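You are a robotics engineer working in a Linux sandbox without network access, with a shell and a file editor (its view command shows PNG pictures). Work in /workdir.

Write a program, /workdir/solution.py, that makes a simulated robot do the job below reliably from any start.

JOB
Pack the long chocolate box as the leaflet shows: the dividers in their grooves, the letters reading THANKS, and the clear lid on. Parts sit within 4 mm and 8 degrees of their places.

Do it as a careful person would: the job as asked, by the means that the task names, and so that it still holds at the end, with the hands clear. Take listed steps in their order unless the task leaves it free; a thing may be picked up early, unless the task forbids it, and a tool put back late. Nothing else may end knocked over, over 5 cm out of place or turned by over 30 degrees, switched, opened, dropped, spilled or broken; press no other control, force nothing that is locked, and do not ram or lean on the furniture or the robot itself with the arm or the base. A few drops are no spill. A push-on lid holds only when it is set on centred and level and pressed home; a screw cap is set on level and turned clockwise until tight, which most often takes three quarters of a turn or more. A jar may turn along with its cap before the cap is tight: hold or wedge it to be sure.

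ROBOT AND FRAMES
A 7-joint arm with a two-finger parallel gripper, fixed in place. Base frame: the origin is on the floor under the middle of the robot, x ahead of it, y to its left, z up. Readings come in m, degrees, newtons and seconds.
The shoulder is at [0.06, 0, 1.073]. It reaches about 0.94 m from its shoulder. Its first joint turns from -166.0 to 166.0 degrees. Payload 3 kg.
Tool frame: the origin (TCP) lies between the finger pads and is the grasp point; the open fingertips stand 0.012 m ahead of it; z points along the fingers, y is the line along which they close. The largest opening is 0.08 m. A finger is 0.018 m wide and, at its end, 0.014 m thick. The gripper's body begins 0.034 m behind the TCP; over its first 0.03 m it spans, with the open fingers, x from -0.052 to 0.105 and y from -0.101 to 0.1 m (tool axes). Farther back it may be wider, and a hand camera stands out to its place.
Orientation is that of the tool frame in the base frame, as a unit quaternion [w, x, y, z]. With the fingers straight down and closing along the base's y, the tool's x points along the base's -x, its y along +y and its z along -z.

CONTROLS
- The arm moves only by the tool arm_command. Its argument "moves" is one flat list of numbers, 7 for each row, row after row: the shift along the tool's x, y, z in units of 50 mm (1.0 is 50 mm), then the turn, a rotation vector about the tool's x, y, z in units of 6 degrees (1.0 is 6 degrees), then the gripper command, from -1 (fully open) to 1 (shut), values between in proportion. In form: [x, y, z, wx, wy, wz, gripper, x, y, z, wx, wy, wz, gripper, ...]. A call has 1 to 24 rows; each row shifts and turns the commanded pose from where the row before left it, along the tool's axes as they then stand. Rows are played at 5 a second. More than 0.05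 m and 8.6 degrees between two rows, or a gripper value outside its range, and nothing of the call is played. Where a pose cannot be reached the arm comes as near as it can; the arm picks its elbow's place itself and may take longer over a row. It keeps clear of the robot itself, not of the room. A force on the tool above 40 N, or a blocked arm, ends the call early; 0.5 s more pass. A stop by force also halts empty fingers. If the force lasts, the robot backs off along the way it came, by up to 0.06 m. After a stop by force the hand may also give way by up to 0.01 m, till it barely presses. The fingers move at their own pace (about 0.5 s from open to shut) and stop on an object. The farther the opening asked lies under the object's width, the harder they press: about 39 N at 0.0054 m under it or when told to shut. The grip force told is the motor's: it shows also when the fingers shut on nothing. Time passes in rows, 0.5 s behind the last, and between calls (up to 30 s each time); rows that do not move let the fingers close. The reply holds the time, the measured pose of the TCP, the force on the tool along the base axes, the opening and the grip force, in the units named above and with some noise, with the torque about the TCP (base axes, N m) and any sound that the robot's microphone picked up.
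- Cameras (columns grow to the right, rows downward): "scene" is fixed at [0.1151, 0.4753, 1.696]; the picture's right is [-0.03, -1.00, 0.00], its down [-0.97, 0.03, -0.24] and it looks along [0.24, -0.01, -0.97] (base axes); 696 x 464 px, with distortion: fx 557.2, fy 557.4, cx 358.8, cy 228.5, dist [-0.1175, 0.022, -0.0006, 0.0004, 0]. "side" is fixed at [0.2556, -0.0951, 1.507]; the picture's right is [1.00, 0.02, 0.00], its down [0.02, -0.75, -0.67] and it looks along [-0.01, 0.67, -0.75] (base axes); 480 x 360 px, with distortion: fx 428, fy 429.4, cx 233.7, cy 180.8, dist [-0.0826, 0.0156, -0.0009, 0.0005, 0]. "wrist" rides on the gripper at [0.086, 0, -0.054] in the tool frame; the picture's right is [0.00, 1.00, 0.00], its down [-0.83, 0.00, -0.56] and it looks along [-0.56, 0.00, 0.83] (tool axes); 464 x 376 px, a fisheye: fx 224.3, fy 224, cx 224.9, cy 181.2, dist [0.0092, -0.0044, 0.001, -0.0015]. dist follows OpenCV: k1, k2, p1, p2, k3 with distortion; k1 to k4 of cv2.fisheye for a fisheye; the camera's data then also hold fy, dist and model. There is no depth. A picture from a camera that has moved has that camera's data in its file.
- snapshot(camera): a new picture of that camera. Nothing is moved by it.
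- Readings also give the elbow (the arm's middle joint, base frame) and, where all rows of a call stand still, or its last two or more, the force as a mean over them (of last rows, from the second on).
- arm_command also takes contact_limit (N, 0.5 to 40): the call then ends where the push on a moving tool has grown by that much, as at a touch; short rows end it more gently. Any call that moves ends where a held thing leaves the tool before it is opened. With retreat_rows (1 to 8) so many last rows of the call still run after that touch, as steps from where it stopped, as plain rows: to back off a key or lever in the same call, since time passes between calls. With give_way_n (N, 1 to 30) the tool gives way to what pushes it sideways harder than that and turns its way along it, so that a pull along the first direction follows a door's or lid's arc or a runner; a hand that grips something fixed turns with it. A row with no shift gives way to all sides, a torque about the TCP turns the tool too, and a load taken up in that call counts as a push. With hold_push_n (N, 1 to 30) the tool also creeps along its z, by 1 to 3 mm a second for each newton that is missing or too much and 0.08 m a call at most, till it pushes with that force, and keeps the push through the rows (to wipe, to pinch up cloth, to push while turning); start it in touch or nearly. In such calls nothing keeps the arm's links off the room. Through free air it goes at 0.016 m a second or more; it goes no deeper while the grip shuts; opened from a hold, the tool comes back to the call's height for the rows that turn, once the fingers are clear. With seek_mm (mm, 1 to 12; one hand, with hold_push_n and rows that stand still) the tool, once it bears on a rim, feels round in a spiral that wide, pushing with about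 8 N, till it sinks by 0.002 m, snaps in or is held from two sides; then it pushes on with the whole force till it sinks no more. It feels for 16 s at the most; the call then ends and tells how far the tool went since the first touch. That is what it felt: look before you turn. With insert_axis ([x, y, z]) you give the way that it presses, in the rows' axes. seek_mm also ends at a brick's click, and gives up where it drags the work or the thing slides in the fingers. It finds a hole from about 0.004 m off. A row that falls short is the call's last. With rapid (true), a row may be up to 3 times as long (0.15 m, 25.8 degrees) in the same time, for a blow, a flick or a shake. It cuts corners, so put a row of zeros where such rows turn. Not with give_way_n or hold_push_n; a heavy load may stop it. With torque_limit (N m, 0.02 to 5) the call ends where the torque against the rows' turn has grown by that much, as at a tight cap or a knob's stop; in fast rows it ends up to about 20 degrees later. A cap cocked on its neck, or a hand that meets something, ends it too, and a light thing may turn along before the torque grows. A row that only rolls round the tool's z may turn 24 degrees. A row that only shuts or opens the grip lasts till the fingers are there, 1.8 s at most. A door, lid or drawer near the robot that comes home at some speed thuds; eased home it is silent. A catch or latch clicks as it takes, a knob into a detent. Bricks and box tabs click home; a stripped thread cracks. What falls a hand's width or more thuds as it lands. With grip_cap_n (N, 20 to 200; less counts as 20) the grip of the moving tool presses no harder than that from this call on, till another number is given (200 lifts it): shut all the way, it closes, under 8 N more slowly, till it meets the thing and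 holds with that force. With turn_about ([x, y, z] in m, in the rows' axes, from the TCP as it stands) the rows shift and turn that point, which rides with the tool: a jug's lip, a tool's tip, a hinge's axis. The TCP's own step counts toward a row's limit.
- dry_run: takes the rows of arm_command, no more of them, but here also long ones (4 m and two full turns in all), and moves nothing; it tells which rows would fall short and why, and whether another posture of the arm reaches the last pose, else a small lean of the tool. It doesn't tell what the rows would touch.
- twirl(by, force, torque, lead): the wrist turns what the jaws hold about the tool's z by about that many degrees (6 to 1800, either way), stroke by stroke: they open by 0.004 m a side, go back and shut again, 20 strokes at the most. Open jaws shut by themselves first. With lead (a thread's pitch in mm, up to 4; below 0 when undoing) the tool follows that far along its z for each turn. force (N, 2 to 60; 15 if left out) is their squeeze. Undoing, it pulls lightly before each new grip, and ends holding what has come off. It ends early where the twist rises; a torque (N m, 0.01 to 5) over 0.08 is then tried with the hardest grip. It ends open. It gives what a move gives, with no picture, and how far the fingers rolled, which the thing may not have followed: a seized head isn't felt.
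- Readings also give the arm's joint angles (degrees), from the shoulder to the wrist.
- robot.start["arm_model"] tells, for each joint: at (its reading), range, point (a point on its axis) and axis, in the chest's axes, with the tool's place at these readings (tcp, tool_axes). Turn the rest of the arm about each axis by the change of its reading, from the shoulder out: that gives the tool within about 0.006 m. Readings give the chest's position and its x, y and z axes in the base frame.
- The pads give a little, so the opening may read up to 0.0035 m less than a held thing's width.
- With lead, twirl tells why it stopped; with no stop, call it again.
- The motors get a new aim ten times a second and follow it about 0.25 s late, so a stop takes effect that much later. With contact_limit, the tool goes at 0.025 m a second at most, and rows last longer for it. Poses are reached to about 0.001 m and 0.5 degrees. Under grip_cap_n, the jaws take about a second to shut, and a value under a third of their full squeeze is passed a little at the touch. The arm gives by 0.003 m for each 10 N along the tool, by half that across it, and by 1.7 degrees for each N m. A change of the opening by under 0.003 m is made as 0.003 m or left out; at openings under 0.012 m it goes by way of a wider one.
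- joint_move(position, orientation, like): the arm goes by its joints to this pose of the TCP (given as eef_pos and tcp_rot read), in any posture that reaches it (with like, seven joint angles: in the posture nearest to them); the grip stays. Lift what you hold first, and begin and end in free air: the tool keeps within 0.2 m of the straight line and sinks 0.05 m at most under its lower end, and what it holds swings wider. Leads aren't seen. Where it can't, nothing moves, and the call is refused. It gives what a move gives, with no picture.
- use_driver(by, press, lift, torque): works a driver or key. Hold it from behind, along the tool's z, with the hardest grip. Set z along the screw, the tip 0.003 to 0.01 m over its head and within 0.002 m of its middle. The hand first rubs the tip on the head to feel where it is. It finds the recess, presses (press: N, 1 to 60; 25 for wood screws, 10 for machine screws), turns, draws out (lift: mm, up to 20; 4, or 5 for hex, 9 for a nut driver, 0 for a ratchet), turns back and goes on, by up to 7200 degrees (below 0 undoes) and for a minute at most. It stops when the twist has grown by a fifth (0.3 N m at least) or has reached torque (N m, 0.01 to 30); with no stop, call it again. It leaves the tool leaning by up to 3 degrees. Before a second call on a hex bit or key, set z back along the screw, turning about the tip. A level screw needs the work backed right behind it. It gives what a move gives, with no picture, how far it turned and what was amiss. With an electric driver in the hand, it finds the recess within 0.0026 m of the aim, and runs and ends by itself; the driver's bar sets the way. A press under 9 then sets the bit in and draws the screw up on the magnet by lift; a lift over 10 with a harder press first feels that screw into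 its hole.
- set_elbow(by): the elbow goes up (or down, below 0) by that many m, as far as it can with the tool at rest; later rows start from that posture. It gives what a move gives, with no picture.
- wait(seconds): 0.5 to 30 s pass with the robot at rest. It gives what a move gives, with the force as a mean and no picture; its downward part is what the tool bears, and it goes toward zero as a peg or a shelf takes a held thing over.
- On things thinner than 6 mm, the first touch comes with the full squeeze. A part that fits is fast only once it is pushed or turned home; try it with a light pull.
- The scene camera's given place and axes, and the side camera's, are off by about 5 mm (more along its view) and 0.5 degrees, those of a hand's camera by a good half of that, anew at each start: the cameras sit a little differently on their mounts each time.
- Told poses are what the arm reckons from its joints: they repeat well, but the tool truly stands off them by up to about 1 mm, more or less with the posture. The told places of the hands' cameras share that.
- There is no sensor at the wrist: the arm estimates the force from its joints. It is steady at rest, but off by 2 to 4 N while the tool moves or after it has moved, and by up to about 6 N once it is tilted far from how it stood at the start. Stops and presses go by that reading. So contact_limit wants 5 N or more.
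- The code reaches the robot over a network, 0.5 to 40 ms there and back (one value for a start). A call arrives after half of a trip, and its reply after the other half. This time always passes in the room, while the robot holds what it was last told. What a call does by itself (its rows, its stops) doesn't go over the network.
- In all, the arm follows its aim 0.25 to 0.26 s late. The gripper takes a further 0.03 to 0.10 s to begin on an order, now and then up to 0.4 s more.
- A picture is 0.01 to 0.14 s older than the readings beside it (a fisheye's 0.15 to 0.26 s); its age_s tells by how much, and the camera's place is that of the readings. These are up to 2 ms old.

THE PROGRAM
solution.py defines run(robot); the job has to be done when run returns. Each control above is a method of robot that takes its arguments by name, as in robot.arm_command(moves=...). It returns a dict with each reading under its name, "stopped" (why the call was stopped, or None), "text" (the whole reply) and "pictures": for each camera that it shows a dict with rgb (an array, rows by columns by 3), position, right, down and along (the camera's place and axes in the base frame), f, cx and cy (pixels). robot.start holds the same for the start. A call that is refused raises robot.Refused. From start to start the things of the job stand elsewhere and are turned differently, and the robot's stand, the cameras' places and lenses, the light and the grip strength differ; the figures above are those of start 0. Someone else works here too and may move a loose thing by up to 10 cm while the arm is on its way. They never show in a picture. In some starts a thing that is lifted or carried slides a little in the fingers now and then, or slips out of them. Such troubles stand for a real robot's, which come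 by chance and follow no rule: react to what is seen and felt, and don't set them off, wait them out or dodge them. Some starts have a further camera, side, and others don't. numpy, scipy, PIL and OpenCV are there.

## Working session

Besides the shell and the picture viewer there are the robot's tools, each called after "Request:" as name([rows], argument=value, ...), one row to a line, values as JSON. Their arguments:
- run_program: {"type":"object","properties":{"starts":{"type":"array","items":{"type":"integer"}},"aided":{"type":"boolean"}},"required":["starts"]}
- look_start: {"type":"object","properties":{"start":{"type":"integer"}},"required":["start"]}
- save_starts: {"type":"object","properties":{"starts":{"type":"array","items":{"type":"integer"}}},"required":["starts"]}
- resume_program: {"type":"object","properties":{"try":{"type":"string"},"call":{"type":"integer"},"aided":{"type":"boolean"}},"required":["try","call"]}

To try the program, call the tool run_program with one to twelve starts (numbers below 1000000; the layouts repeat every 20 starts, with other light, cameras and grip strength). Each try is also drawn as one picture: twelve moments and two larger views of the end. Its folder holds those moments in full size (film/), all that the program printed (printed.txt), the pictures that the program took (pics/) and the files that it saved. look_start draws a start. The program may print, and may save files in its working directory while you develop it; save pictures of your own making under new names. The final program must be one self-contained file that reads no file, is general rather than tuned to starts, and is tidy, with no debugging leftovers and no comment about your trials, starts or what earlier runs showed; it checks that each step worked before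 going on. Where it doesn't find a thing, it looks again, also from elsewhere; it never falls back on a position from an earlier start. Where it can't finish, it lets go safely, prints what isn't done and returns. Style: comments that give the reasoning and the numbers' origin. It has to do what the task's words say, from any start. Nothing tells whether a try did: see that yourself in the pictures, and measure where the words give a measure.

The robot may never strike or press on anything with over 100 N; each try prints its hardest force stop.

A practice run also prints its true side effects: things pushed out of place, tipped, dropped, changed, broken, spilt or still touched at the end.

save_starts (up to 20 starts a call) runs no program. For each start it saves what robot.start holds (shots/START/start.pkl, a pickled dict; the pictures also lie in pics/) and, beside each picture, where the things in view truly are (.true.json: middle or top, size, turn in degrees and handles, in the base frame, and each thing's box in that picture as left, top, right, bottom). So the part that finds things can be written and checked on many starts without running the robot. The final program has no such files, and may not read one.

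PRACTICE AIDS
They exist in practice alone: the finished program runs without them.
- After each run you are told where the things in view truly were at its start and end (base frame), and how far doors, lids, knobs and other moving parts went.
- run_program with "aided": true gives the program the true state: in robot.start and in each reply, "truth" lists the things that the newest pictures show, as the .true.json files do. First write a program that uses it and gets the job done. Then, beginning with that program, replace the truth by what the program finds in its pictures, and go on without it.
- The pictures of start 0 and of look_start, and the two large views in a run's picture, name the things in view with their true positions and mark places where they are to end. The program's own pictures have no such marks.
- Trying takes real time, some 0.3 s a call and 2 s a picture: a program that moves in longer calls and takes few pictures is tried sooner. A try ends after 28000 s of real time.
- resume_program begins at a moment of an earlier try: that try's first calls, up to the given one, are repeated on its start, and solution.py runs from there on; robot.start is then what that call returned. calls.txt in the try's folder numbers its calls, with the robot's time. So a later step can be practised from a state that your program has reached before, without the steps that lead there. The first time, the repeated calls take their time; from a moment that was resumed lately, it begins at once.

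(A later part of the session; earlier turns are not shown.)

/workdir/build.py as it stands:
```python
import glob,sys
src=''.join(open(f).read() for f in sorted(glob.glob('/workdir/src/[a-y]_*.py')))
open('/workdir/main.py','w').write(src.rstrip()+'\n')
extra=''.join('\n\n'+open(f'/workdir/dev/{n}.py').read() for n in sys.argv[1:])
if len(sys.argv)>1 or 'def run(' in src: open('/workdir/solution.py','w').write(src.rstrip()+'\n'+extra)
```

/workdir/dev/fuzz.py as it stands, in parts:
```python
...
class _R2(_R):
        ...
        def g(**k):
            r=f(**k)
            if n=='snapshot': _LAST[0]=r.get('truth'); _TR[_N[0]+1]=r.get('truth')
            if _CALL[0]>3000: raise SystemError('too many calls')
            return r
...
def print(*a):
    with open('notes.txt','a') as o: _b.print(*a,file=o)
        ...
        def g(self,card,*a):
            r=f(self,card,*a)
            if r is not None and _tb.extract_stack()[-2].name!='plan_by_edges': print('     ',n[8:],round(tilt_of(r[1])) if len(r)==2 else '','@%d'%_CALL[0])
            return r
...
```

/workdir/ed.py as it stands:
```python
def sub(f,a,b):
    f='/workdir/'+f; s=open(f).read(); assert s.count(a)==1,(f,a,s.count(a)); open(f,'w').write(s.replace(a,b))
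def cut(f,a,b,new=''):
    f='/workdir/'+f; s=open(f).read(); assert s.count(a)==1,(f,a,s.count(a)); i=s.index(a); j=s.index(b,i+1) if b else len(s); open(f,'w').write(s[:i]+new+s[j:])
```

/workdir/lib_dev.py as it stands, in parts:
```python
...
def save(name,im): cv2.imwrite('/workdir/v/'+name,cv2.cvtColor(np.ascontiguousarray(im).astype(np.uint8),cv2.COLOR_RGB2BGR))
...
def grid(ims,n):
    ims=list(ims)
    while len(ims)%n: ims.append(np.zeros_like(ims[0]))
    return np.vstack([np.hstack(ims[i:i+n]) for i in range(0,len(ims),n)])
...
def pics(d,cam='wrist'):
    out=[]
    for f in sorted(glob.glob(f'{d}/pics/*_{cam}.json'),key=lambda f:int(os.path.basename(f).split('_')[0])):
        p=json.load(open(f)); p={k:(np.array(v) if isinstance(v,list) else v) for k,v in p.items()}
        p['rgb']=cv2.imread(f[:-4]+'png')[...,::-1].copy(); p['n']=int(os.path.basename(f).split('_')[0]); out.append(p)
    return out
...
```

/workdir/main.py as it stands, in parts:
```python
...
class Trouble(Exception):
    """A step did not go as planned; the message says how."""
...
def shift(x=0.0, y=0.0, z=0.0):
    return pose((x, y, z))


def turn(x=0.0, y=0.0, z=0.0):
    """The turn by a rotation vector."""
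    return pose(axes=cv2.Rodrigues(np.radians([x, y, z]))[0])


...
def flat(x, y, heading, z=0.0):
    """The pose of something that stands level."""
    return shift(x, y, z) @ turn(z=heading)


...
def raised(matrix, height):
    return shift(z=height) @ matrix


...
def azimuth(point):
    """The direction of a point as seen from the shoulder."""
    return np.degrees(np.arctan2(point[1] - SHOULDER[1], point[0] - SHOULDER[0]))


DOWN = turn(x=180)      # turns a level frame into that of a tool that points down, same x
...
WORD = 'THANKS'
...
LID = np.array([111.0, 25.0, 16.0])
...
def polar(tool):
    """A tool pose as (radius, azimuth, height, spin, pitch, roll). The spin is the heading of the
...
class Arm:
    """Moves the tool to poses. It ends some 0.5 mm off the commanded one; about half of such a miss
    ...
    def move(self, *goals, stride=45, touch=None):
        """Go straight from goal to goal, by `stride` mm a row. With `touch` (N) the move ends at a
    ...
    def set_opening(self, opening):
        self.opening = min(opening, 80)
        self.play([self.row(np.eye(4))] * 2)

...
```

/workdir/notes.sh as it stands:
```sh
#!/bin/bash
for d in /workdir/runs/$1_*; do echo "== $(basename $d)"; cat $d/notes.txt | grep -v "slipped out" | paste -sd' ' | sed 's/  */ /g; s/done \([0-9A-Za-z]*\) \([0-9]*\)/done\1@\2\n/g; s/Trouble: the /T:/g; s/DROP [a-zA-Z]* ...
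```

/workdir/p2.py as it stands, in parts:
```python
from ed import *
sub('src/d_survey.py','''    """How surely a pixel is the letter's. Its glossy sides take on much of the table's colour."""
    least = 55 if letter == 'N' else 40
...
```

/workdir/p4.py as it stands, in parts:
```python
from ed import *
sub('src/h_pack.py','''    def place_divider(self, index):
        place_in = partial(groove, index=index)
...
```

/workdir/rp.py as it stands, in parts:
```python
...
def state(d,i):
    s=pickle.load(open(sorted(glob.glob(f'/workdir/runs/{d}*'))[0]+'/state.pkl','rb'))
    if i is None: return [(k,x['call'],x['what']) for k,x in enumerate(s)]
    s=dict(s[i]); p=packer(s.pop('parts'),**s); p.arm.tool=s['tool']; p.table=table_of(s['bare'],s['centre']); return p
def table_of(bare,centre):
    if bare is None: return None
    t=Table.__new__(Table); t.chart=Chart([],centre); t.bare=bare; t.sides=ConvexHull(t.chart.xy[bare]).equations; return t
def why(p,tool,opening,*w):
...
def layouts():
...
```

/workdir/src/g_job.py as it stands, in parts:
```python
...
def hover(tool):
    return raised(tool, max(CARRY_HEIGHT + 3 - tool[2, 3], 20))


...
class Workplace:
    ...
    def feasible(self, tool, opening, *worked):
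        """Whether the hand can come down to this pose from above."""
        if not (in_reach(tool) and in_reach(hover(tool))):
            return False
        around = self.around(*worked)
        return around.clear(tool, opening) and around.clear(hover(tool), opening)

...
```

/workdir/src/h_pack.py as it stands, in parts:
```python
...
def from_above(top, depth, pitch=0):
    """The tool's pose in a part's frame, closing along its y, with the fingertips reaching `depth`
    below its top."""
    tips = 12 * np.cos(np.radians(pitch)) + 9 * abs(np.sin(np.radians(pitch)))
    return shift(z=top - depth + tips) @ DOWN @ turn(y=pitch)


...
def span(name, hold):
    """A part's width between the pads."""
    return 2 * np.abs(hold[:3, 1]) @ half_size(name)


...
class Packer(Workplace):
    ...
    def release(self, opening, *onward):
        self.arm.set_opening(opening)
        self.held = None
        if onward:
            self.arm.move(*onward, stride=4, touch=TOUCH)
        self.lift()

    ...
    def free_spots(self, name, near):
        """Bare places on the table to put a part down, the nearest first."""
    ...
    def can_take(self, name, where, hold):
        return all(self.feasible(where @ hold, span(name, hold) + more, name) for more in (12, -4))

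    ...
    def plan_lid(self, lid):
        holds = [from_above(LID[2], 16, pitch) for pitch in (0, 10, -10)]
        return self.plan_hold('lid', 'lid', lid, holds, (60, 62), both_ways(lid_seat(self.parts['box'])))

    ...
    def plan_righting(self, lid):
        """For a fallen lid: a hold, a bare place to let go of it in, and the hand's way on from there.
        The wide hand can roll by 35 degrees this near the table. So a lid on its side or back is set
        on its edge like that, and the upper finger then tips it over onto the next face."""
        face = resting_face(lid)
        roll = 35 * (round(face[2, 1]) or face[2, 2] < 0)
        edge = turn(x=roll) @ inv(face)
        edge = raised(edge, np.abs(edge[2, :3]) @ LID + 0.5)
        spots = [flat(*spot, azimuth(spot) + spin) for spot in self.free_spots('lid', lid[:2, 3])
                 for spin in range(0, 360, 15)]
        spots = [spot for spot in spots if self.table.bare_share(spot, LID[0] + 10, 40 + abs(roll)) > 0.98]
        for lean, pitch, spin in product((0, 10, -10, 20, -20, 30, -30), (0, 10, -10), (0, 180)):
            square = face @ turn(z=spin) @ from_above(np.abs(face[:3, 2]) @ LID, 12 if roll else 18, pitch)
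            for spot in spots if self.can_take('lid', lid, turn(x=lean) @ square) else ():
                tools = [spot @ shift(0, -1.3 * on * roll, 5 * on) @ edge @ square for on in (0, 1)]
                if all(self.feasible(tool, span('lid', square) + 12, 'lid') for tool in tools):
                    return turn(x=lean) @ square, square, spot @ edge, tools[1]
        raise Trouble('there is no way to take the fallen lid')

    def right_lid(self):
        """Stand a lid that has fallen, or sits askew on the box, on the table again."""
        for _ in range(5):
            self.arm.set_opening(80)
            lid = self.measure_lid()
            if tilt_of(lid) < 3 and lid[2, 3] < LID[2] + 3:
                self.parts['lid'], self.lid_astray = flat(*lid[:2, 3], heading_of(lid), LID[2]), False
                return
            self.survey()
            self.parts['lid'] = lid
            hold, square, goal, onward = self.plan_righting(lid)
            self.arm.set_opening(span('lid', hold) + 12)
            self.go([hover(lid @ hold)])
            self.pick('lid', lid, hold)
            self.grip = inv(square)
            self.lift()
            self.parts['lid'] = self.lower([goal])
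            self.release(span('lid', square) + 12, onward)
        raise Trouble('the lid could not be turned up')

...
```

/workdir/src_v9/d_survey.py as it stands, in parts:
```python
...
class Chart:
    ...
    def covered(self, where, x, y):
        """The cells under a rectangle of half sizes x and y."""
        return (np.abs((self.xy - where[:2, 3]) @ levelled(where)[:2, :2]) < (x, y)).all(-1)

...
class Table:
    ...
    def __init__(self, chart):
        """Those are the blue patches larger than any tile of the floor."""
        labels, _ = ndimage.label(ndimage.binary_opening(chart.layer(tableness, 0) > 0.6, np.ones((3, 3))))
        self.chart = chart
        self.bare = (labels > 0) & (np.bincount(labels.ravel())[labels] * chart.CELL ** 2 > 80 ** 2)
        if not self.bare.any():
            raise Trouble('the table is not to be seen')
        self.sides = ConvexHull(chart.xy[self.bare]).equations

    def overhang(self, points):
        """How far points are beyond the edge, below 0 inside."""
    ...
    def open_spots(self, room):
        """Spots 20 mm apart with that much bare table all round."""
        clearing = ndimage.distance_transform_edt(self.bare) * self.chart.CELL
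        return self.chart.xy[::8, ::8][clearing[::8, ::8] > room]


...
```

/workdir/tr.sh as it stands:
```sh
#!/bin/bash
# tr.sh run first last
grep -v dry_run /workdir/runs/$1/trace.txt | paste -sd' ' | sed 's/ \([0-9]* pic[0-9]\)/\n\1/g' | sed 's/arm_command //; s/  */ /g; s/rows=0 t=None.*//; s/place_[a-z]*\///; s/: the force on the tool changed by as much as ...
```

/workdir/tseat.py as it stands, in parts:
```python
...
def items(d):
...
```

```bash
cd /workdir && cat > t.py <<'E'
from ed import *
sub('src/d_survey.py','''        self.sides = ConvexHull(chart.xy[self.bare]).equations
''','''        self.sides = ConvexHull(chart.xy[self.bare]).equations
        self.clearing = ndimage.distance_transform_edt(self.bare) * chart.CELL
''')
sub('src/d_survey.py','''        clearing = ndimage.distance_transform_edt(self.bare) * self.chart.CELL
        return self.chart.xy[::8, ::8][clearing[::8, ::8] > room]
''','''        return self.chart.xy[::8, ::8][self.clearing[::8, ::8] > room]

    def open_strips(self, half, room):
        """Level poses with that much bare table all round a line of that half length, the roomiest first."""
        strips = np.reshape([flat(*spot, heading) for spot in self.open_spots(room)
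                             for heading in range(0, 360, 15)], (-1, 4, 4))
        points = strips[:, None, :2, 3] + np.linspace(-half, half, 5)[:, None] * strips[:, None, :2, 0]
        cells = ((points - self.chart.origin) / self.chart.CELL).T[::-1]
        rooms = ndimage.map_coordinates(self.clearing, cells, order=0).min(0)
        return strips[np.argsort(-rooms)[:np.sum(rooms > room)]]
''')
cut('src/h_pack.py','''        spots = [flat(*spot, azimuth(spot) + spin) for spot in self.free_spots('lid', lid[:2, 3])''','''        raise Trouble('there is no way to take the fallen lid')''','''        spots = self.table.open_strips(85, 45)
        for lean, pitch, spin in product((0, 10, -10, 20, -20, 30, -30), (0, 10, -10), (0, 180)):
            square = face @ turn(z=spin) @ from_above(np.abs(face[:3, 2]) @ LID, 14 if roll else 18, pitch)
            for spot in spots if self.can_take('lid', lid, turn(x=lean) @ square) else ():
                ahead = spot @ shift(0, -1.3 * roll, 5)
                if all(self.feasible(at @ edge @ square, span('lid', square) + 12, 'lid')
                       and self.plan_lid(raised(at, LID[2])) is not None for at in (spot, ahead)):
                    return turn(x=lean) @ square, square, spot @ edge, ahead @ edge @ square
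''')
sub('src/h_pack.py','''self.release(span('lid', square) + 12, onward)''','''self.release(self.arm.width + 4, onward)''')
sub('rp.py',"t.bare=bare;","t.bare=bare; t.clearing=ndimage.distance_transform_edt(bare)*2.5;")
E
python t.py; python build.py log fuzz flid; grep -n "def plan_righting" -A20 src/h_pack.py; cat > t.py <<'E'
from rp import *
import time
for k,d in layouts().items():
    p=state(d,1); p.slots=set(); p.grooves=set(range(5)); p.cells=set(WORD)
    b=p.table.bare.copy()
    for l in WORD:
        if l in p.parts:
            w=p.parts.pop(l)
            if l!='N': b|=p.table.chart.covered(w,32,32)
    p.table=table_of(b,p.centre)
    box=p.parts['box']; out=[]
    for y,r in ((-70,180),(-70,90),(70,-90),(70,180)):
        lid=box@flat(0,y,0,16 if r==180 else 25)@turn(x=r); p.parts['lid']=lid; t=time.time()
        try: g=p.plan_righting(lid)[2]; out.append((round(float(p.table.clearing[tuple(((g[:2,3]-p.table.chart.origin)/2.5).astype(int)[::-1])])),round(time.time()-t,1)))
        except Trouble: out.append(('no',round(time.time()-t,1)))
    print(k,out)
E
python t.py
```

```text
598:    def plan_righting(self, lid):
599-        """For a fallen lid: a hold, a bare place to let go of it in, and the hand's way on from there.
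600-        The wide hand can roll by 35 degrees this near the table. So a lid on its side or back is set
601-        on its edge like that, and the upper finger then tips it over onto the next face."""
602-        face = resting_face(lid)
603-        roll = 35 * (round(face[2, 1]) or face[2, 2] < 0)
604-        edge = turn(x=roll) @ inv(face)
605-        edge = raised(edge, np.abs(edge[2, :3]) @ LID + 0.5)
606-        spots = self.table.open_strips(85, 45)
607-        for lean, pitch, spin in product((0, 10, -10, 20, -20, 30, -30), (0, 10, -10), (0, 180)):
608-            square = face @ turn(z=spin) @ from_above(np.abs(face[:3, 2]) @ LID, 14 if roll else 18, pitch)
609-            for spot in spots if self.can_take('lid', lid, turn(x=lean) @ square) else ():
610-                ahead = spot @ shift(0, -1.3 * roll, 5)
611-                if all(self.feasible(at @ edge @ square, span('lid', square) + 12, 'lid')
612-                       and self.plan_lid(raised(at, LID[2])) is not None for at in (spot, ahead)):
613-                    return turn(x=lean) @ square, square, spot @ edge, ahead @ edge @ square
614-        raise Trouble('there is no way to take the fallen lid')
615-
616-    def right_lid(self):
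617-        """Stand a lid that has fallen, or sits askew on the box, on the table again."""
618-        for _ in range(5):
0 [(152, 0.2), (154, 0.2), (152, 0.1), (152, 0.1)]
1 [(152, 0.2), (136, 0.1), (136, 0.1), ('no', 0.1)]
2 [(97, 0.1), (111, 0.1), (97, 0.1), ('no', 0.1)]
3 [('no', 0.1), (138, 0.2), (158, 0.1), (158, 0.1)]
4 [(215, 0.1), (215, 0.2), (215, 0.1), (215, 0.1)]
5 [(199, 0.2), (199, 0.2), (199, 0.2), (199, 0.2)]
6 [(138, 0.1), (138, 0.1), (138, 0.1), (138, 0.1)]
7 [(150, 0.1), (150, 0.2), (150, 0.1), (150, 0.1)]
8 [(143, 0.3), (143, 0.2), (143, 0.3), (143, 0.2)]
9 [(88, 0.2), (103, 0.1), (134, 0.2), (88, 0.2)]
10 [(149, 0.2), (149, 0.3), (149, 0.3), (149, 0.2)]
11 [(133, 0.3), (120, 0.2), (120, 0.2), (133, 0.3)]
12 [(69, 0.2), (69, 0.2), (69, 0.2), (69, 0.2)]
13 [(153, 0.2), (153, 0.2), (153, 0.2), (153, 0.2)]
14 [(88, 0.4), (51, 0.3), (88, 0.5), (88, 0.4)]
15 [('no', 0.1), (129, 0.1), (114, 0.1), (114, 0.1)]
16 [(201, 0.2), (201, 0.2), (201, 0.1), (201, 0.1)]
17 [(145, 0.2), (130, 0.2), (145, 0.2), (145, 0.2)]
18 [(106, 0.1), (106, 0.1), (106, 0.1), (106, 0.1)]
19 [(128, 0.1), (128, 0.1), (128, 0.1), (128, 0.1)]
```

Request:
resume_program(try="037_start7", call=562, aided=true)

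```text
start 7: the program ran to its end; ended at 967 s after 289 calls; force stops 0; side effects: none; picture: runs/039_start7/film.png
truly, at the start (base frame, m): long chocolate box middle [0.354, 0.545, 0.729], turned -58.0 degrees; card divider middle [0.182, 0.682, 0.743], turned -58.0 degrees; card divider middle [0.213, 0.701, 0.743], turned -58.0 degrees; card divider middle [0.243, 0.72, 0.743], turned -58.0 degrees; card divider middle [0.274, 0.739, 0.743], turned -58.0 degrees; card divider middle [0.304, 0.759, 0.743], turned -58.0 degrees; pink letter chocolate middle [0.225, 0.43, 0.732], turned -144.0 degrees; yellow letter chocolate middle [0.535, 0.49, 0.732], turned 102.0 degrees; green letter chocolate middle [0.338, 0.428, 0.732], turned -175.0 degrees; blue letter chocolate middle [0.528, 0.334, 0.74], turned -166.0 degrees; orange letter chocolate middle [0.219, 0.518, 0.732], turned 149.0 degrees; purple letter chocolate middle [0.301, 0.385, 0.732], turned 110.0 degrees; clear chocolate box lid middle [0.434, 0.622, 0.736], turned -44.0 degrees; setting board middle [0.469, 0.323, 0.724], turned -40.0 degrees; divider rack middle [0.243, 0.72, 0.729], turned -58.0 degrees
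truly, at the end (base frame, m): long chocolate box middle [0.357, 0.546, 0.729], turned -58.0 degrees; card divider middle [0.319, 0.606, 0.737], turned -149.0 degrees; card divider middle [0.338, 0.576, 0.737], turned -148.0 degrees; card divider middle [0.356, 0.545, 0.737], turned -148.0 degrees; card divider middle [0.375, 0.515, 0.737], turned -148.0 degrees; card divider middle [0.394, 0.485, 0.737], turned -148.0 degrees; pink letter chocolate middle [0.31, 0.62, 0.736], turned -58.0 degrees; yellow letter chocolate middle [0.328, 0.59, 0.736], turned -58.0 degrees; green letter chocolate middle [0.347, 0.561, 0.736], turned -58.0 degrees; blue letter chocolate middle [0.367, 0.531, 0.736], turned -59.0 degrees; orange letter chocolate middle [0.384, 0.499, 0.736], turned -59.0 degrees; purple letter chocolate middle [0.402, 0.469, 0.736], turned 121.0 degrees; clear chocolate box lid middle [0.424, 0.634, 0.736], turned -49.0 degrees; setting board middle [0.469, 0.323, 0.724], turned -40.0 degrees
GAVE UP
```

Request:
resume_program(try="037_start5", call=546, aided=true)

```text
start 5: the program ran to its end; ended at 3267 s after 1974 calls; force stops 1, the hardest at 40 N; side effects: none; picture: runs/040_start5/film.png
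truly, at the start (base frame, m): long chocolate box middle [0.394, -0.182, 0.729], turned -65.0 degrees; card divider middle [0.523, -0.041, 0.743], turned -149.0 degrees; card divider middle [0.541, -0.072, 0.743], turned -149.0 degrees; card divider middle [0.56, -0.102, 0.743], turned -149.0 degrees; card divider middle [0.579, -0.133, 0.743], turned -149.0 degrees; card divider middle [0.598, -0.164, 0.743], turned -149.0 degrees; pink letter chocolate middle [0.151, -0.29, 0.732], turned -153.0 degrees; yellow letter chocolate middle [0.177, -0.229, 0.732], turned -4.0 degrees; green letter chocolate middle [0.271, -0.244, 0.732], turned 60.0 degrees; blue letter chocolate middle [0.381, -0.494, 0.732], turned -7.0 degrees; orange letter chocolate middle [0.217, -0.464, 0.736], turned -140.0 degrees; purple letter chocolate middle [0.395, -0.327, 0.732], turned 138.0 degrees; clear chocolate box lid middle [0.505, -0.32, 0.736], turned -131.0 degrees; setting board middle [0.257, -0.391, 0.724], turned -134.0 degrees; sealed wafer carton middle [0.059, -0.719, 0.791], turned -149.0 degrees; chocolate leaflet middle [0.618, -0.443, 0.853], turned -135.0 degrees
truly, at the end (base frame, m): long chocolate box middle [0.398, -0.18, 0.729], turned -65.0 degrees; card divider middle [0.369, -0.116, 0.737], turned -156.0 degrees; card divider middle [0.384, -0.148, 0.737], turned -156.0 degrees; card divider middle [0.398, -0.18, 0.737], turned -155.0 degrees; card divider middle [0.413, -0.212, 0.737], turned -155.0 degrees; card divider middle [0.428, -0.245, 0.737], turned -156.0 degrees; pink letter chocolate middle [0.362, -0.1, 0.736], turned -66.0 degrees; yellow letter chocolate middle [0.377, -0.132, 0.736], turned 115.0 degrees; green letter chocolate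 middle [0.391, -0.164, 0.736], turned -66.0 degrees; blue letter chocolate middle [0.406, -0.197, 0.736], turned -65.0 degrees; orange letter chocolate middle [0.421, -0.228, 0.736], turned -65.0 degrees; purple letter chocolate middle [0.435, -0.261, 0.736], turned 114.0 degrees; clear chocolate box lid middle [0.736, 0.101, 0.736], turned 1.0 degrees; divider rack middle [0.561, -0.101, 0.729], turned -147.0 degrees; peach wrapping sheet middle [0.456, 0.385, 0.62], its own corners [[0.456, 0.562, 0.62], [0.279, 0.385, 0.62], [0.456, 0.209, 0.62], [0.633, 0.385, 0.62]], 100% lying open
truly, parts that move: top small-parts cabinet drawer slides from 0 (shut) to 315 (open) mm: 0 at the start, 0 to 0 on the way, 0 at the end
GAVE UP
```

```bash
cd /workdir && ./notes.sh 039; ./notes.sh 040
```

```text
== 039_start7
done12@55
 lid [-42 105 15] 180 pic 16 @68 ([0.2, -2.3, 1.4], 180) Trouble: there is no way to take the fallen lid lid [-40 106 16] 180 pic 23 @91 ([-1.0, -2.0, 0.3], 180) Trouble: there is no way to take the fallen lid lid [-41 104 16] 179 pic 30 @114 ([0.4, -1.9, -0.4], 180) Trouble: there is no way to take the fallen lid lid [-41 105 15] 180 pic 37 @137 ([-0.3, -2.2, 0.8], 180) Trouble: there is no way to take the fallen lid lid [-41 106 15] 180 pic 44 @160 ([-0.3, -2.4, 1.4], 180) Trouble: there is no way to take the fallen lid lid [-41 104 16] 179 pic 51 @183 ([0.3, -2.1, -0.3], 180) Trouble: there is no way to take the fallen lid lid [-42 106 15] 180 pic 58 @206 ([0.1, -2.2, 0.8], 180) Trouble: there is no way to take the fallen lid lid [-41 104 16] 179 pic 65 @229 ([0.5, -1.8, -0.5], 180) Trouble: there is no way to take the fallen lid lid [-41 104 16] 179 pic 72 @252 ([0.3, -2.0, -0.4], 180) Trouble: there is no way to take the fallen lid lid [-42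 106 17] 179 pic 79 @275 ([0.3, -2.2, -0.5], 180) Trouble: there is no way to take the fallen lid.
== 040_start5
done12@55
 lid [ 53 103 18] 169 pic 16 @68 ([-0.4, 0.0, 3.4], 168) lid [-40 420 13] 180 pic 23 @106 ([0.9, 0.8, 3.1], 180) lid [-155 399 12] 180 pic 30 @144 ([-1.5, 0.4, 3.7], 180) lid [ 41 443 13] 180 pic 37 @183 None lid [-166 395 14] 180 pic 44 @221 ([0.9, -1.0, 2.3], 180) T:lid could not be turned up lid [ 47 445 13] 180 pic 51 @260 ([0.4, 0.1, 2.9], 180) lid [-124 406 14] 180 pic 58 @299 ([0.3, 0.1, 2.3], 180) lid [ 61 435 13] 180 pic 65 @338 None lid [-141 410 15] 180 pic 72 @375 ([0.3, -0.7, 1.1], 180) lid [ 40 443 13] 180 pic 79 @413 ([-0.3, -0.1, 3.3], 180) T:lid could not be turned up lid [-121 406 13] 180 pic 86 @452 None lid [ 65 438 12] 180 pic 93 @491 None lid [-108 398 15] 180 pic 100 @529 None lid [ 80 427 13] 180 pic 107 @568 ([-0.3, 0.4, 3.3], 180) lid [-109 421 14] 180 pic 114 @605 None T:lid could not be turned up lid [ 66 452 13] 180 pic 121 @643 ([-0.3, 0.0, 2.6], 180) lid [-120 405 14] 180 pic 128 @682 ([1.1, 0.4, 2.0], 180) lid [ 65 437 15] 179 pic 135 @721 ([0.6, 0.3, 1.3], 180) lid [-100 414 14] 180 pic 142 @759 ([0.8, -0.1, 2.4], 180) lid [ 78 426 13] 180 pic 149 @798 None T:lid could not be turned up lid [-95 412 14] 179 pic 156 @835 None lid [ 84 444 15] 180 pic 163 @874 ([0.5, -0.6, 1.5], 180) lid [-100 416 14] 180 pic 170 @912 ([0.5, 0.3, 2.0], 180) lid [ 84 431 13] 180 pic 177 @951 ([-0.5, -0.4, 3.0], 180) lid [-96 413 14] 179 pic 184 @988 ([0.8, -0.2, 1.7], 180) T:lid could not be turned up lid [ 87 444 14] 180 pic 191 @1027 ([-0.5, 0.1, 2.5], 180) lid [-116 423 14] 180 pic 198 @1065 ([0.4, -0.5, 1.8], 180) lid [ 71 456 13] 180 pic 205 @1103 ([-0.7, -0.0, 2.8], 180) lid [-101 416 13] 180 pic 212 @1142 None lid [ 53 465 14] 180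 pic 219 @1181 ([0.0, 0.6, 2.2], 180) T:lid could not be turned up lid [-119 407 14] 180 pic 226 @1219 None lid [ 66 438 14] 180 pic 233 @1258 ([-0.3, 0.1, 2.0], 180) lid [-104 395 12] 180 pic 240 @1296 None lid [ 52 467 15] 179 pic 247 @1334 None lid [-139 410 13] 180 pic 254 @1372 ([-1.0, -0.5, 3.1], 180) T:lid could not be turned up lid [ 42 448 13] 180 pic 261 @1410 ([-0.3, -0.1, 3.0], 180) lid [-127 407 15] 180 pic 268 @1449 ([0.5, 0.8, 1.0], 180) lid [ 62 436 13] 180 pic 275 @1488 ([0.1, 0.3, 2.8], 180) lid [-103 396 14] 180 pic 282 @1525 ([0.4, 1.0, 2.4], 180) lid [ 51 464 16] 178 pic 289 @1564 ([-0.2, 0.1, 0.4], 180) T:lid could not be turned up lid [-134 408 15] 179 pic 296 @1602 ([0.8, -0.7, 1.1], 180) lid [ 59 436 13] 180 pic 303 @1640 ([0.2, -1.2, 3.1], 180) lid [-143 407 14] 180 pic 310 @1677 ([0.3, 0.3, 1.8], 180) lid [ 47 448 13] 179 pic 317 @1715 ([-0.4, -0.3, 3.1], 180) lid [-101 417 13] 180 pic 324 @1753 ([0.8, 0.7, 3.4], 180) T:lid could not be turned up lid [ 55 466 16] 179 pic 331 @1792 ([0.4, 0.3, 0.4], 180) lid [-102 415 14] 180 pic 338 @1830 ([0.9, 1.3, 2.2], 180) lid [ 54 466 17] 177 pic 345 @1869 ([0.8, 1.0, -0.8], 180) lid [-133 408 14] 180 pic 352 @1907 None lid [ 65 440 12] 180 pic 359 @1945 ([-1.0, 0.6, 3.5], 180) T:lid could not be turned up.
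```

```bash
cd /workdir && grep -n "limit\|blocked" runs/040_start5/trace.txt | cut -c1-330 | head; ./tr.sh 040_start5 119 132; head -3 runs/040_start5/calls.txt; sed -n 665,680p runs/040_start5/calls.txt; grep -n "def hand_blocks" -A14 src/b_vision.py
```

```text
120 pic26 drop/right_lid/go/_fplay/g rows=23 t=766.2 p=[0.7663, 0.0269, 0.796] f=[1.3, 1.6, -1.0] w=0.0608 J5=[-55.8, 58.9] miss [-1.5 0.8 -1. -0.2 -0.1 0. ]
121 pic26 drop/right_lid/pick/descend/_fplay/g rows=3 t=767.3 p=[0.7658, 0.0276, 0.7708] f=[0.8, 0.9, -0.1] w=0.0608 J5=[-56.3, 57.2] miss [-0.7 0.5 0.1 -0. 0.1 0. ]
122 pic26 drop/right_lid/pick/descend/_fplay/g rows=6 t=769.0 p=[0.7659, 0.0287, 0.7473] f=[0.6, 0.4, -0.7] w=0.0608 J5=[-56.9, 55.5] miss [ 0.3 0.9 -0.4 -0. 0.1 0. ]
123 pic26 drop/right_lid/pick/take/set_opening/_fplay/g rows=2 t=770.5 p=[0.7659, 0.0287, 0.7473] f=[0.8, 0.4, -0.7] w=0.0502 J5=[-56.9, 55.6] 
124 pic26 drop/right_lid/lift/_fplay/g rows=5 t=772.0 p=[0.7659, 0.0285, 0.7953] f=[1.9, 1.9, -0.7] w=0.0502 J5=[-55.0, 58.7] miss [-0.2 -0.1 -0.3 0. 0. 0. ]
126 pic26 drop/right_lid/lower/go/_fplay/g rows=19 t=776.4 p=[0.6907, 0.1327, 0.7953] f=[-0.9, -0.6, -3.5] w=0.0502 J5=[-88.1, 68.3] miss [-0.2 -0.5 -0. -0.4 0.2 0.2]
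127 pic26 drop/right_lid/lower/_fplay/g rows=2 t=777.3 p=[0.6906, 0.1334, 0.7739] f=[0.2, -1.5, -1.2] w=0.0502 J5=[-89.8, 67.6] miss [-0.4 -0. -0.6 0.2 0.2 -0.2]
128 pic26 drop/right_lid/lower/_fplay/g rows=6 t=779.0 p=[0.6907, 0.1333, 0.7592] f=[0.6, -1.0, 0.0] w=0.0502 J5=[-90.9, 66.5] miss [-0.5 0.3 0.1 -0.1 -0.1 0.2]
129 pic26 drop/right_lid/release/set_opening/_fplay/g rows=2 t=780.1 p=[0.6907, 0.1332, 0.7591] f=[0.6, -1.0, 0.8] w=0.0541 J5=[-90.9, 66.5] 
130 pic26 drop/right_lid/release/_fplay/g rows=13 t=783.2 p=[0.6678, 0.1728, 0.7644] f=[-1.4, 0.0, -3.0] w=0.0541 J5=[-89.7, 69.5] miss [-0.4 0.3 -0.2 -0. -0.1 0.1]
131 pic26 drop/right_lid/release/lift/_fplay/g rows=4 t=784.5 p=[0.6676, 0.1729, 0.7943] f=[-0.8, 1.3, -1.4] w=0.0541 J5=[-87.7, 70.7] miss [ 0.1 0.6 0.5 -0.1 -0. 0. ]
132 pic26 drop/right_lid/set_opening/_fplay/g rows=2 t=785.6 p=[0.6676, 0.1726, 0.7943] f=[-1.3, 1.4, -0.2] w=0.0801 J5=[-87.7, 70.9] 
1 0.9 s arm_command
2 1.8 s arm_command
3 1.9 s dry_run
665 757.1 s snapshot
666 760.9 s arm_command
667 761.0 s dry_run
668 766.2 s arm_command
669 767.3 s arm_command
670 769.0 s arm_command
671 770.5 s arm_command
672 772.0 s arm_command
673 772.0 s dry_run
674 776.4 s arm_command
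675 777.3 s arm_command
676 779.0 s arm_command
677 780.1 s arm_command
678 783.2 s arm_command
679 784.5 s arm_command
680 785.6 s arm_command
18:def hand_blocks(opening):
19-    """The fingers and the hand's body in the tool frame."""
20-    blocks = [Block((-28, -102, -100), (28, 102, -34))]
21-    for side in (1, -1):
22-        pad = opening / 2
23-        blocks += [Block((-9.5, side * pad, -8), (9.5, side * (pad + 14), 12)),
24-                   Block((-10.5, side * (pad + 3), -20), (10.5, side * (pad + 21), -8)),
25-                   Block((-11.5, side * (pad + 8), -34), (11.5, side * (pad + 28), -20))]
26-    return blocks
27-
28-
29-class View:
30-    """A picture of the wrist camera, with the tool's pose at that moment."""
31-
32-    def __init__(self, picture, opening, mount, gain):
```

```bash
cd /workdir && cat > dev/tip.py <<'E'
def run(robot):
    robot.start=robot.wait(seconds=0.5)
    a=Arm(robot); a.opening=0
    def see(n):
        r=robot.snapshot(camera='wrist'); print(n,[(t['centre'],t.get('tilt')) for t in r['truth'] if 'lid' in t['name']])
    see('held'); a.set_opening(a.width+4); see('open')
    d=-a.tool[:3,2]*(1,1,0); d/=np.linalg.norm(d); t=a.tool
    for i in range(1,8):
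        a.move(shift(*(d*7*i+(0,0,0.7*i)))@t,stride=4); see(i*7)
E
python build.py tip; grep -n "N$\| N" runs/037_start5/trace.txt | cut -c1-250 | head -3
```

```text
156:109 pic22 arm_command _fat/place_divider/regrip_divider/lower/move/_fplay/g rows=6 t=122.6 p=[0.4939, -0.1545, 0.7521] f=[0.9, 0.4, -0.4] w=0.0008 J5=[-27.3, 13.7] stopped in row 5: the force on the tool passed its limit at 40 N (the readings are
```

Request:
resume_program(try="040_start5", call=676, aided=true)

```text
start 5: the program ran to its end; ended at 789 s after 18 calls; force stops 0; side effects: none; picture: runs/041_start5/film.png
truly, at the start (base frame, m): long chocolate box middle [0.394, -0.182, 0.729], turned -65.0 degrees; card divider middle [0.523, -0.041, 0.743], turned -149.0 degrees; card divider middle [0.541, -0.072, 0.743], turned -149.0 degrees; card divider middle [0.56, -0.102, 0.743], turned -149.0 degrees; card divider middle [0.579, -0.133, 0.743], turned -149.0 degrees; card divider middle [0.598, -0.164, 0.743], turned -149.0 degrees; pink letter chocolate middle [0.151, -0.29, 0.732], turned -153.0 degrees; yellow letter chocolate middle [0.177, -0.229, 0.732], turned -4.0 degrees; green letter chocolate middle [0.271, -0.244, 0.732], turned 60.0 degrees; blue letter chocolate middle [0.381, -0.494, 0.732], turned -7.0 degrees; orange letter chocolate middle [0.217, -0.464, 0.736], turned -140.0 degrees; purple letter chocolate middle [0.395, -0.327, 0.732], turned 138.0 degrees; clear chocolate box lid middle [0.505, -0.32, 0.736], turned -131.0 degrees; setting board middle [0.257, -0.391, 0.724], turned -134.0 degrees; sealed wafer carton middle [0.059, -0.719, 0.791], turned -149.0 degrees; chocolate leaflet middle [0.618, -0.443, 0.853], turned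 -135.0 degrees
truly, at the end (base frame, m): long chocolate box middle [0.398, -0.18, 0.729], turned -65.0 degrees; card divider middle [0.369, -0.116, 0.737], turned -156.0 degrees; card divider middle [0.384, -0.148, 0.737], turned -156.0 degrees; card divider middle [0.398, -0.18, 0.737], turned -155.0 degrees; card divider middle [0.413, -0.212, 0.737], turned -155.0 degrees; pink letter chocolate middle [0.362, -0.1, 0.736], turned -66.0 degrees; yellow letter chocolate middle [0.377, -0.132, 0.736], turned 115.0 degrees; green letter chocolate middle [0.391, -0.164, 0.736], turned -66.0 degrees; blue letter chocolate middle [0.406, -0.197, 0.736], turned -65.0 degrees; orange letter chocolate middle [0.421, -0.228, 0.736], turned -65.0 degrees; purple letter chocolate middle [0.435, -0.261, 0.736], turned 114.0 degrees; clear chocolate box lid middle [0.696, 0.124, 0.736], turned -150.0 degrees; divider rack middle [0.561, -0.101, 0.729], turned -147.0 degrees; peach wrapping sheet middle [0.456, 0.385, 0.62], its own corners [[0.456, 0.562, 0.62], [0.279, 0.385, 0.62], [0.456, 0.209, 0.62], [0.633, 0.385, 0.62]], 100% lying open; top small-parts cabinet drawer middle [0.398, 0.327, 0.537], slid to 0.0 (shut 0.0, open 0.315); second small-parts cabinet drawer middle [0.398, 0.327, 0.441], slid to 0.0 (shut 0.0, open 0.315)
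truly, parts that move: top small-parts cabinet drawer slides from 0 (shut) to 315 (open) mm: 0 at the start, 0 to 0 on the way, 0 at the end; second small-parts cabinet drawer slides from 0 (shut) to 315 (open) mm: 0 at the start, 0 to 0 on the way, 0 at the end
held [([0.694, 0.128, 0.75], 145)]
open [([0.696, 0.124, 0.736], 180)]
7 [([0.696, 0.124, 0.736], 180)]
14 [([0.696, 0.124, 0.736], 180)]
21 [([0.696, 0.124, 0.736], 180)]
28 [([0.696, 0.124, 0.736], 180)]
35 [([0.696, 0.124, 0.736], 180)]
42 [([0.696, 0.124, 0.736], 180)]
49 [([0.696, 0.124, 0.736], 180)]
```

```bash
cd /workdir && python -c "
from rp import *
P=pics(glob.glob('runs/041*')[0]); print(P.keys() if hasattr(P,'keys') else len(P))
save('a.png',grid([P[i]['rgb'] for i in range(1,10)],3))"
```

```text
9Traceback (most recent call last):
  File "<string>", line 4, in <module>
    save('a.png',grid([P[i]['rgb'] for i in range(1,10)],3))
                       ~^^^
IndexError: list index out of range
```

View /workdir/v/a.png

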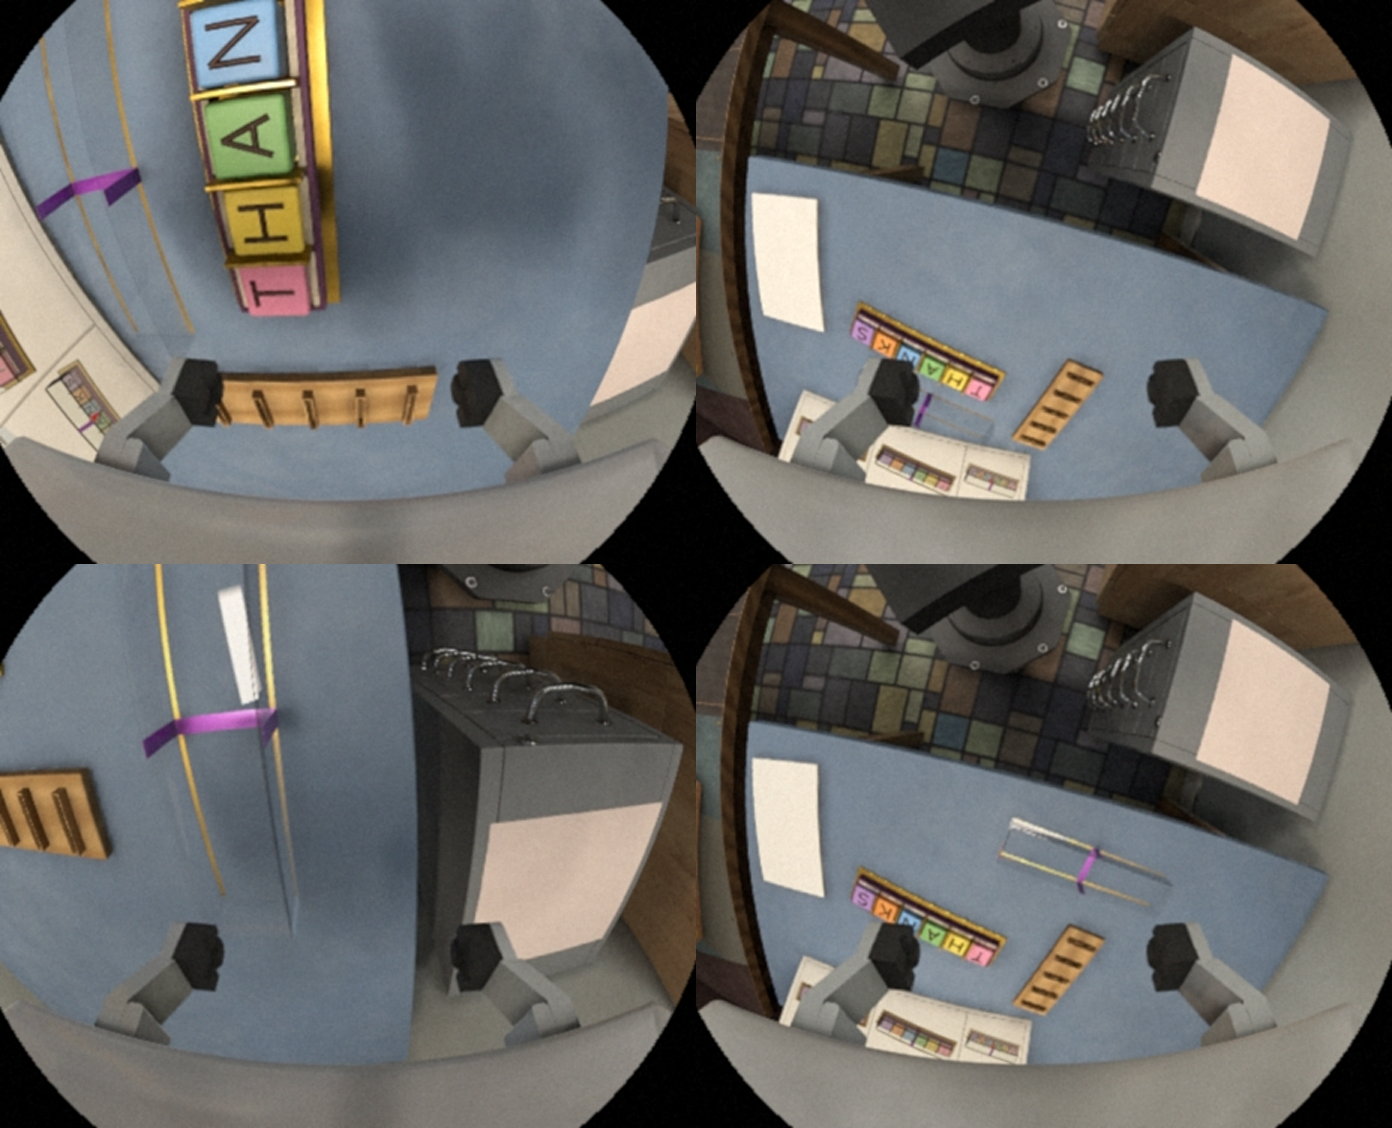

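```bash
cd /workdir && cat > dev/tip.py <<'E'
def run(robot):
    robot.start=robot.wait(seconds=0.5)
    a=Arm(robot); a.opening=0
    def see(n):
        r=robot.snapshot(camera='wrist'); T=[t for t in r['truth'] if 'lid' in t['name']]; print(n,[(t['centre'],t.get('tilt')) for t in T],robot.wait(seconds=.5)['force']); return T
    a.set_opening(60); a.move(raised(a.tool,50))
    c=np.array([696,124.])
    for H,W,end in ((32,25,72),(50,16,50)):
        f=flat(*c,120)@shift(W)       # x: the way it rolls
        arc=[f@shift((H-1.5)*np.sin(t),0,(H-1.5)*np.cos(t)+12)@shift(2)@DOWN for t in np.radians(np.linspace(0,end,9))]
        print(polar(arc[0]).round())
        a.move(hover(arc[0])); a.move(raised(arc[0],6)); a.move(arc[0],stride=2); see('on')
        for i in (1,3,5,7):
            a.move(*arc[i:i+2],stride=2); see(i)
        a.move(shift(*f[:3,0]*25)@arc[-1],stride=4); a.move(hover(a.tool)); T=see('off')
        c=np.array(T[0]['centre'][:2])*1000 if T else c+f[:2,0]*41
E
python build.py tip
```

```text
(no output)
```

Request:
resume_program(try="040_start5", call=676, aided=true)

```text
start 5: the program ran to its end; ended at 825 s after 45 calls; force stops 0; side effects: none; picture: runs/042_start5/film.png
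truly, at the start (base frame, m): long chocolate box middle [0.394, -0.182, 0.729], turned -65.0 degrees; card divider middle [0.523, -0.041, 0.743], turned -149.0 degrees; card divider middle [0.541, -0.072, 0.743], turned -149.0 degrees; card divider middle [0.56, -0.102, 0.743], turned -149.0 degrees; card divider middle [0.579, -0.133, 0.743], turned -149.0 degrees; card divider middle [0.598, -0.164, 0.743], turned -149.0 degrees; pink letter chocolate middle [0.151, -0.29, 0.732], turned -153.0 degrees; yellow letter chocolate middle [0.177, -0.229, 0.732], turned -4.0 degrees; green letter chocolate middle [0.271, -0.244, 0.732], turned 60.0 degrees; blue letter chocolate middle [0.381, -0.494, 0.732], turned -7.0 degrees; orange letter chocolate middle [0.217, -0.464, 0.736], turned -140.0 degrees; purple letter chocolate middle [0.395, -0.327, 0.732], turned 138.0 degrees; clear chocolate box lid middle [0.505, -0.32, 0.736], turned -131.0 degrees; setting board middle [0.257, -0.391, 0.724], turned -134.0 degrees; sealed wafer carton middle [0.059, -0.719, 0.791], turned -149.0 degrees; chocolate leaflet middle [0.618, -0.443, 0.853], turned -135.0 degrees
truly, at the end (base frame, m): long chocolate box middle [0.398, -0.18, 0.729], turned -65.0 degrees; card divider middle [0.369, -0.116, 0.737], turned -156.0 degrees; card divider middle [0.384, -0.148, 0.737], turned -156.0 degrees; card divider middle [0.398, -0.18, 0.737], turned -155.0 degrees; card divider middle [0.413, -0.212, 0.737], turned -155.0 degrees; pink letter chocolate middle [0.362, -0.1, 0.736], turned -66.0 degrees; yellow letter chocolate middle [0.377, -0.132, 0.736], turned 115.0 degrees; green letter chocolate middle [0.391, -0.164, 0.736], turned -66.0 degrees; blue letter chocolate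 middle [0.406, -0.197, 0.736], turned -65.0 degrees; orange letter chocolate middle [0.421, -0.228, 0.736], turned -65.0 degrees; purple letter chocolate middle [0.435, -0.261, 0.736], turned 114.0 degrees; clear chocolate box lid middle [0.679, 0.152, 0.736], turned -151.0 degrees; peach wrapping sheet middle [0.456, 0.385, 0.62], its own corners [[0.456, 0.562, 0.62], [0.279, 0.385, 0.62], [0.456, 0.209, 0.62], [0.633, 0.385, 0.62]], 100% lying open; divider rack middle [0.561, -0.101, 0.729], turned -147.0 degrees; top small-parts cabinet drawer middle [0.398, 0.327, 0.537], slid to 0.0 (shut 0.0, open 0.315); second small-parts cabinet drawer middle [0.398, 0.327, 0.441], slid to 0.0 (shut 0.0, open 0.315)
truly, parts that move: top small-parts cabinet drawer slides from 0 (shut) to 315 (open) mm: 0 at the start, 0 to 0 on the way, 0 at the end; second small-parts cabinet drawer slides from 0 (shut) to 315 (open) mm: 0 at the start, 0 to 0 on the way, 0 at the end
[640.  13.  42. 107.  -0.  -0.]
on [([0.697, 0.123, 0.736], 180)] [-0.7, 0.8, 2.4]
1 [([0.694, 0.13, 0.744], 160)] [-0.4, 1.5, 4.4]
3 [([0.691, 0.134, 0.749], 137)] [0.6, 0.8, 1.0]
5 [([0.687, 0.14, 0.75], 121)] [2.3, -0.1, -0.9]
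7 [([0.681, 0.151, 0.746], 93)] [2.9, -0.2, -0.4]
off [([0.68, 0.152, 0.745], 90)] [-0.1, -0.4, 0.2]
[634.  15.  60. 105.  -0.  -0.]
on [([0.68, 0.152, 0.745], 90)] [-0.6, 0.1, 5.2]
1 [([0.678, 0.157, 0.748], 79)] [-1.4, -1.2, 7.9]
3 [([0.675, 0.159, 0.748], 36)] [-1.4, -1.9, 0.3]
5 [([0.679, 0.152, 0.736], 0)] [0.1, -0.6, 0.6]
7 [([0.679, 0.152, 0.736], 0)] [1.5, -1.1, 2.5]
off [([0.679, 0.152, 0.736], 0)] [0.6, -2.0, -0.6]
```

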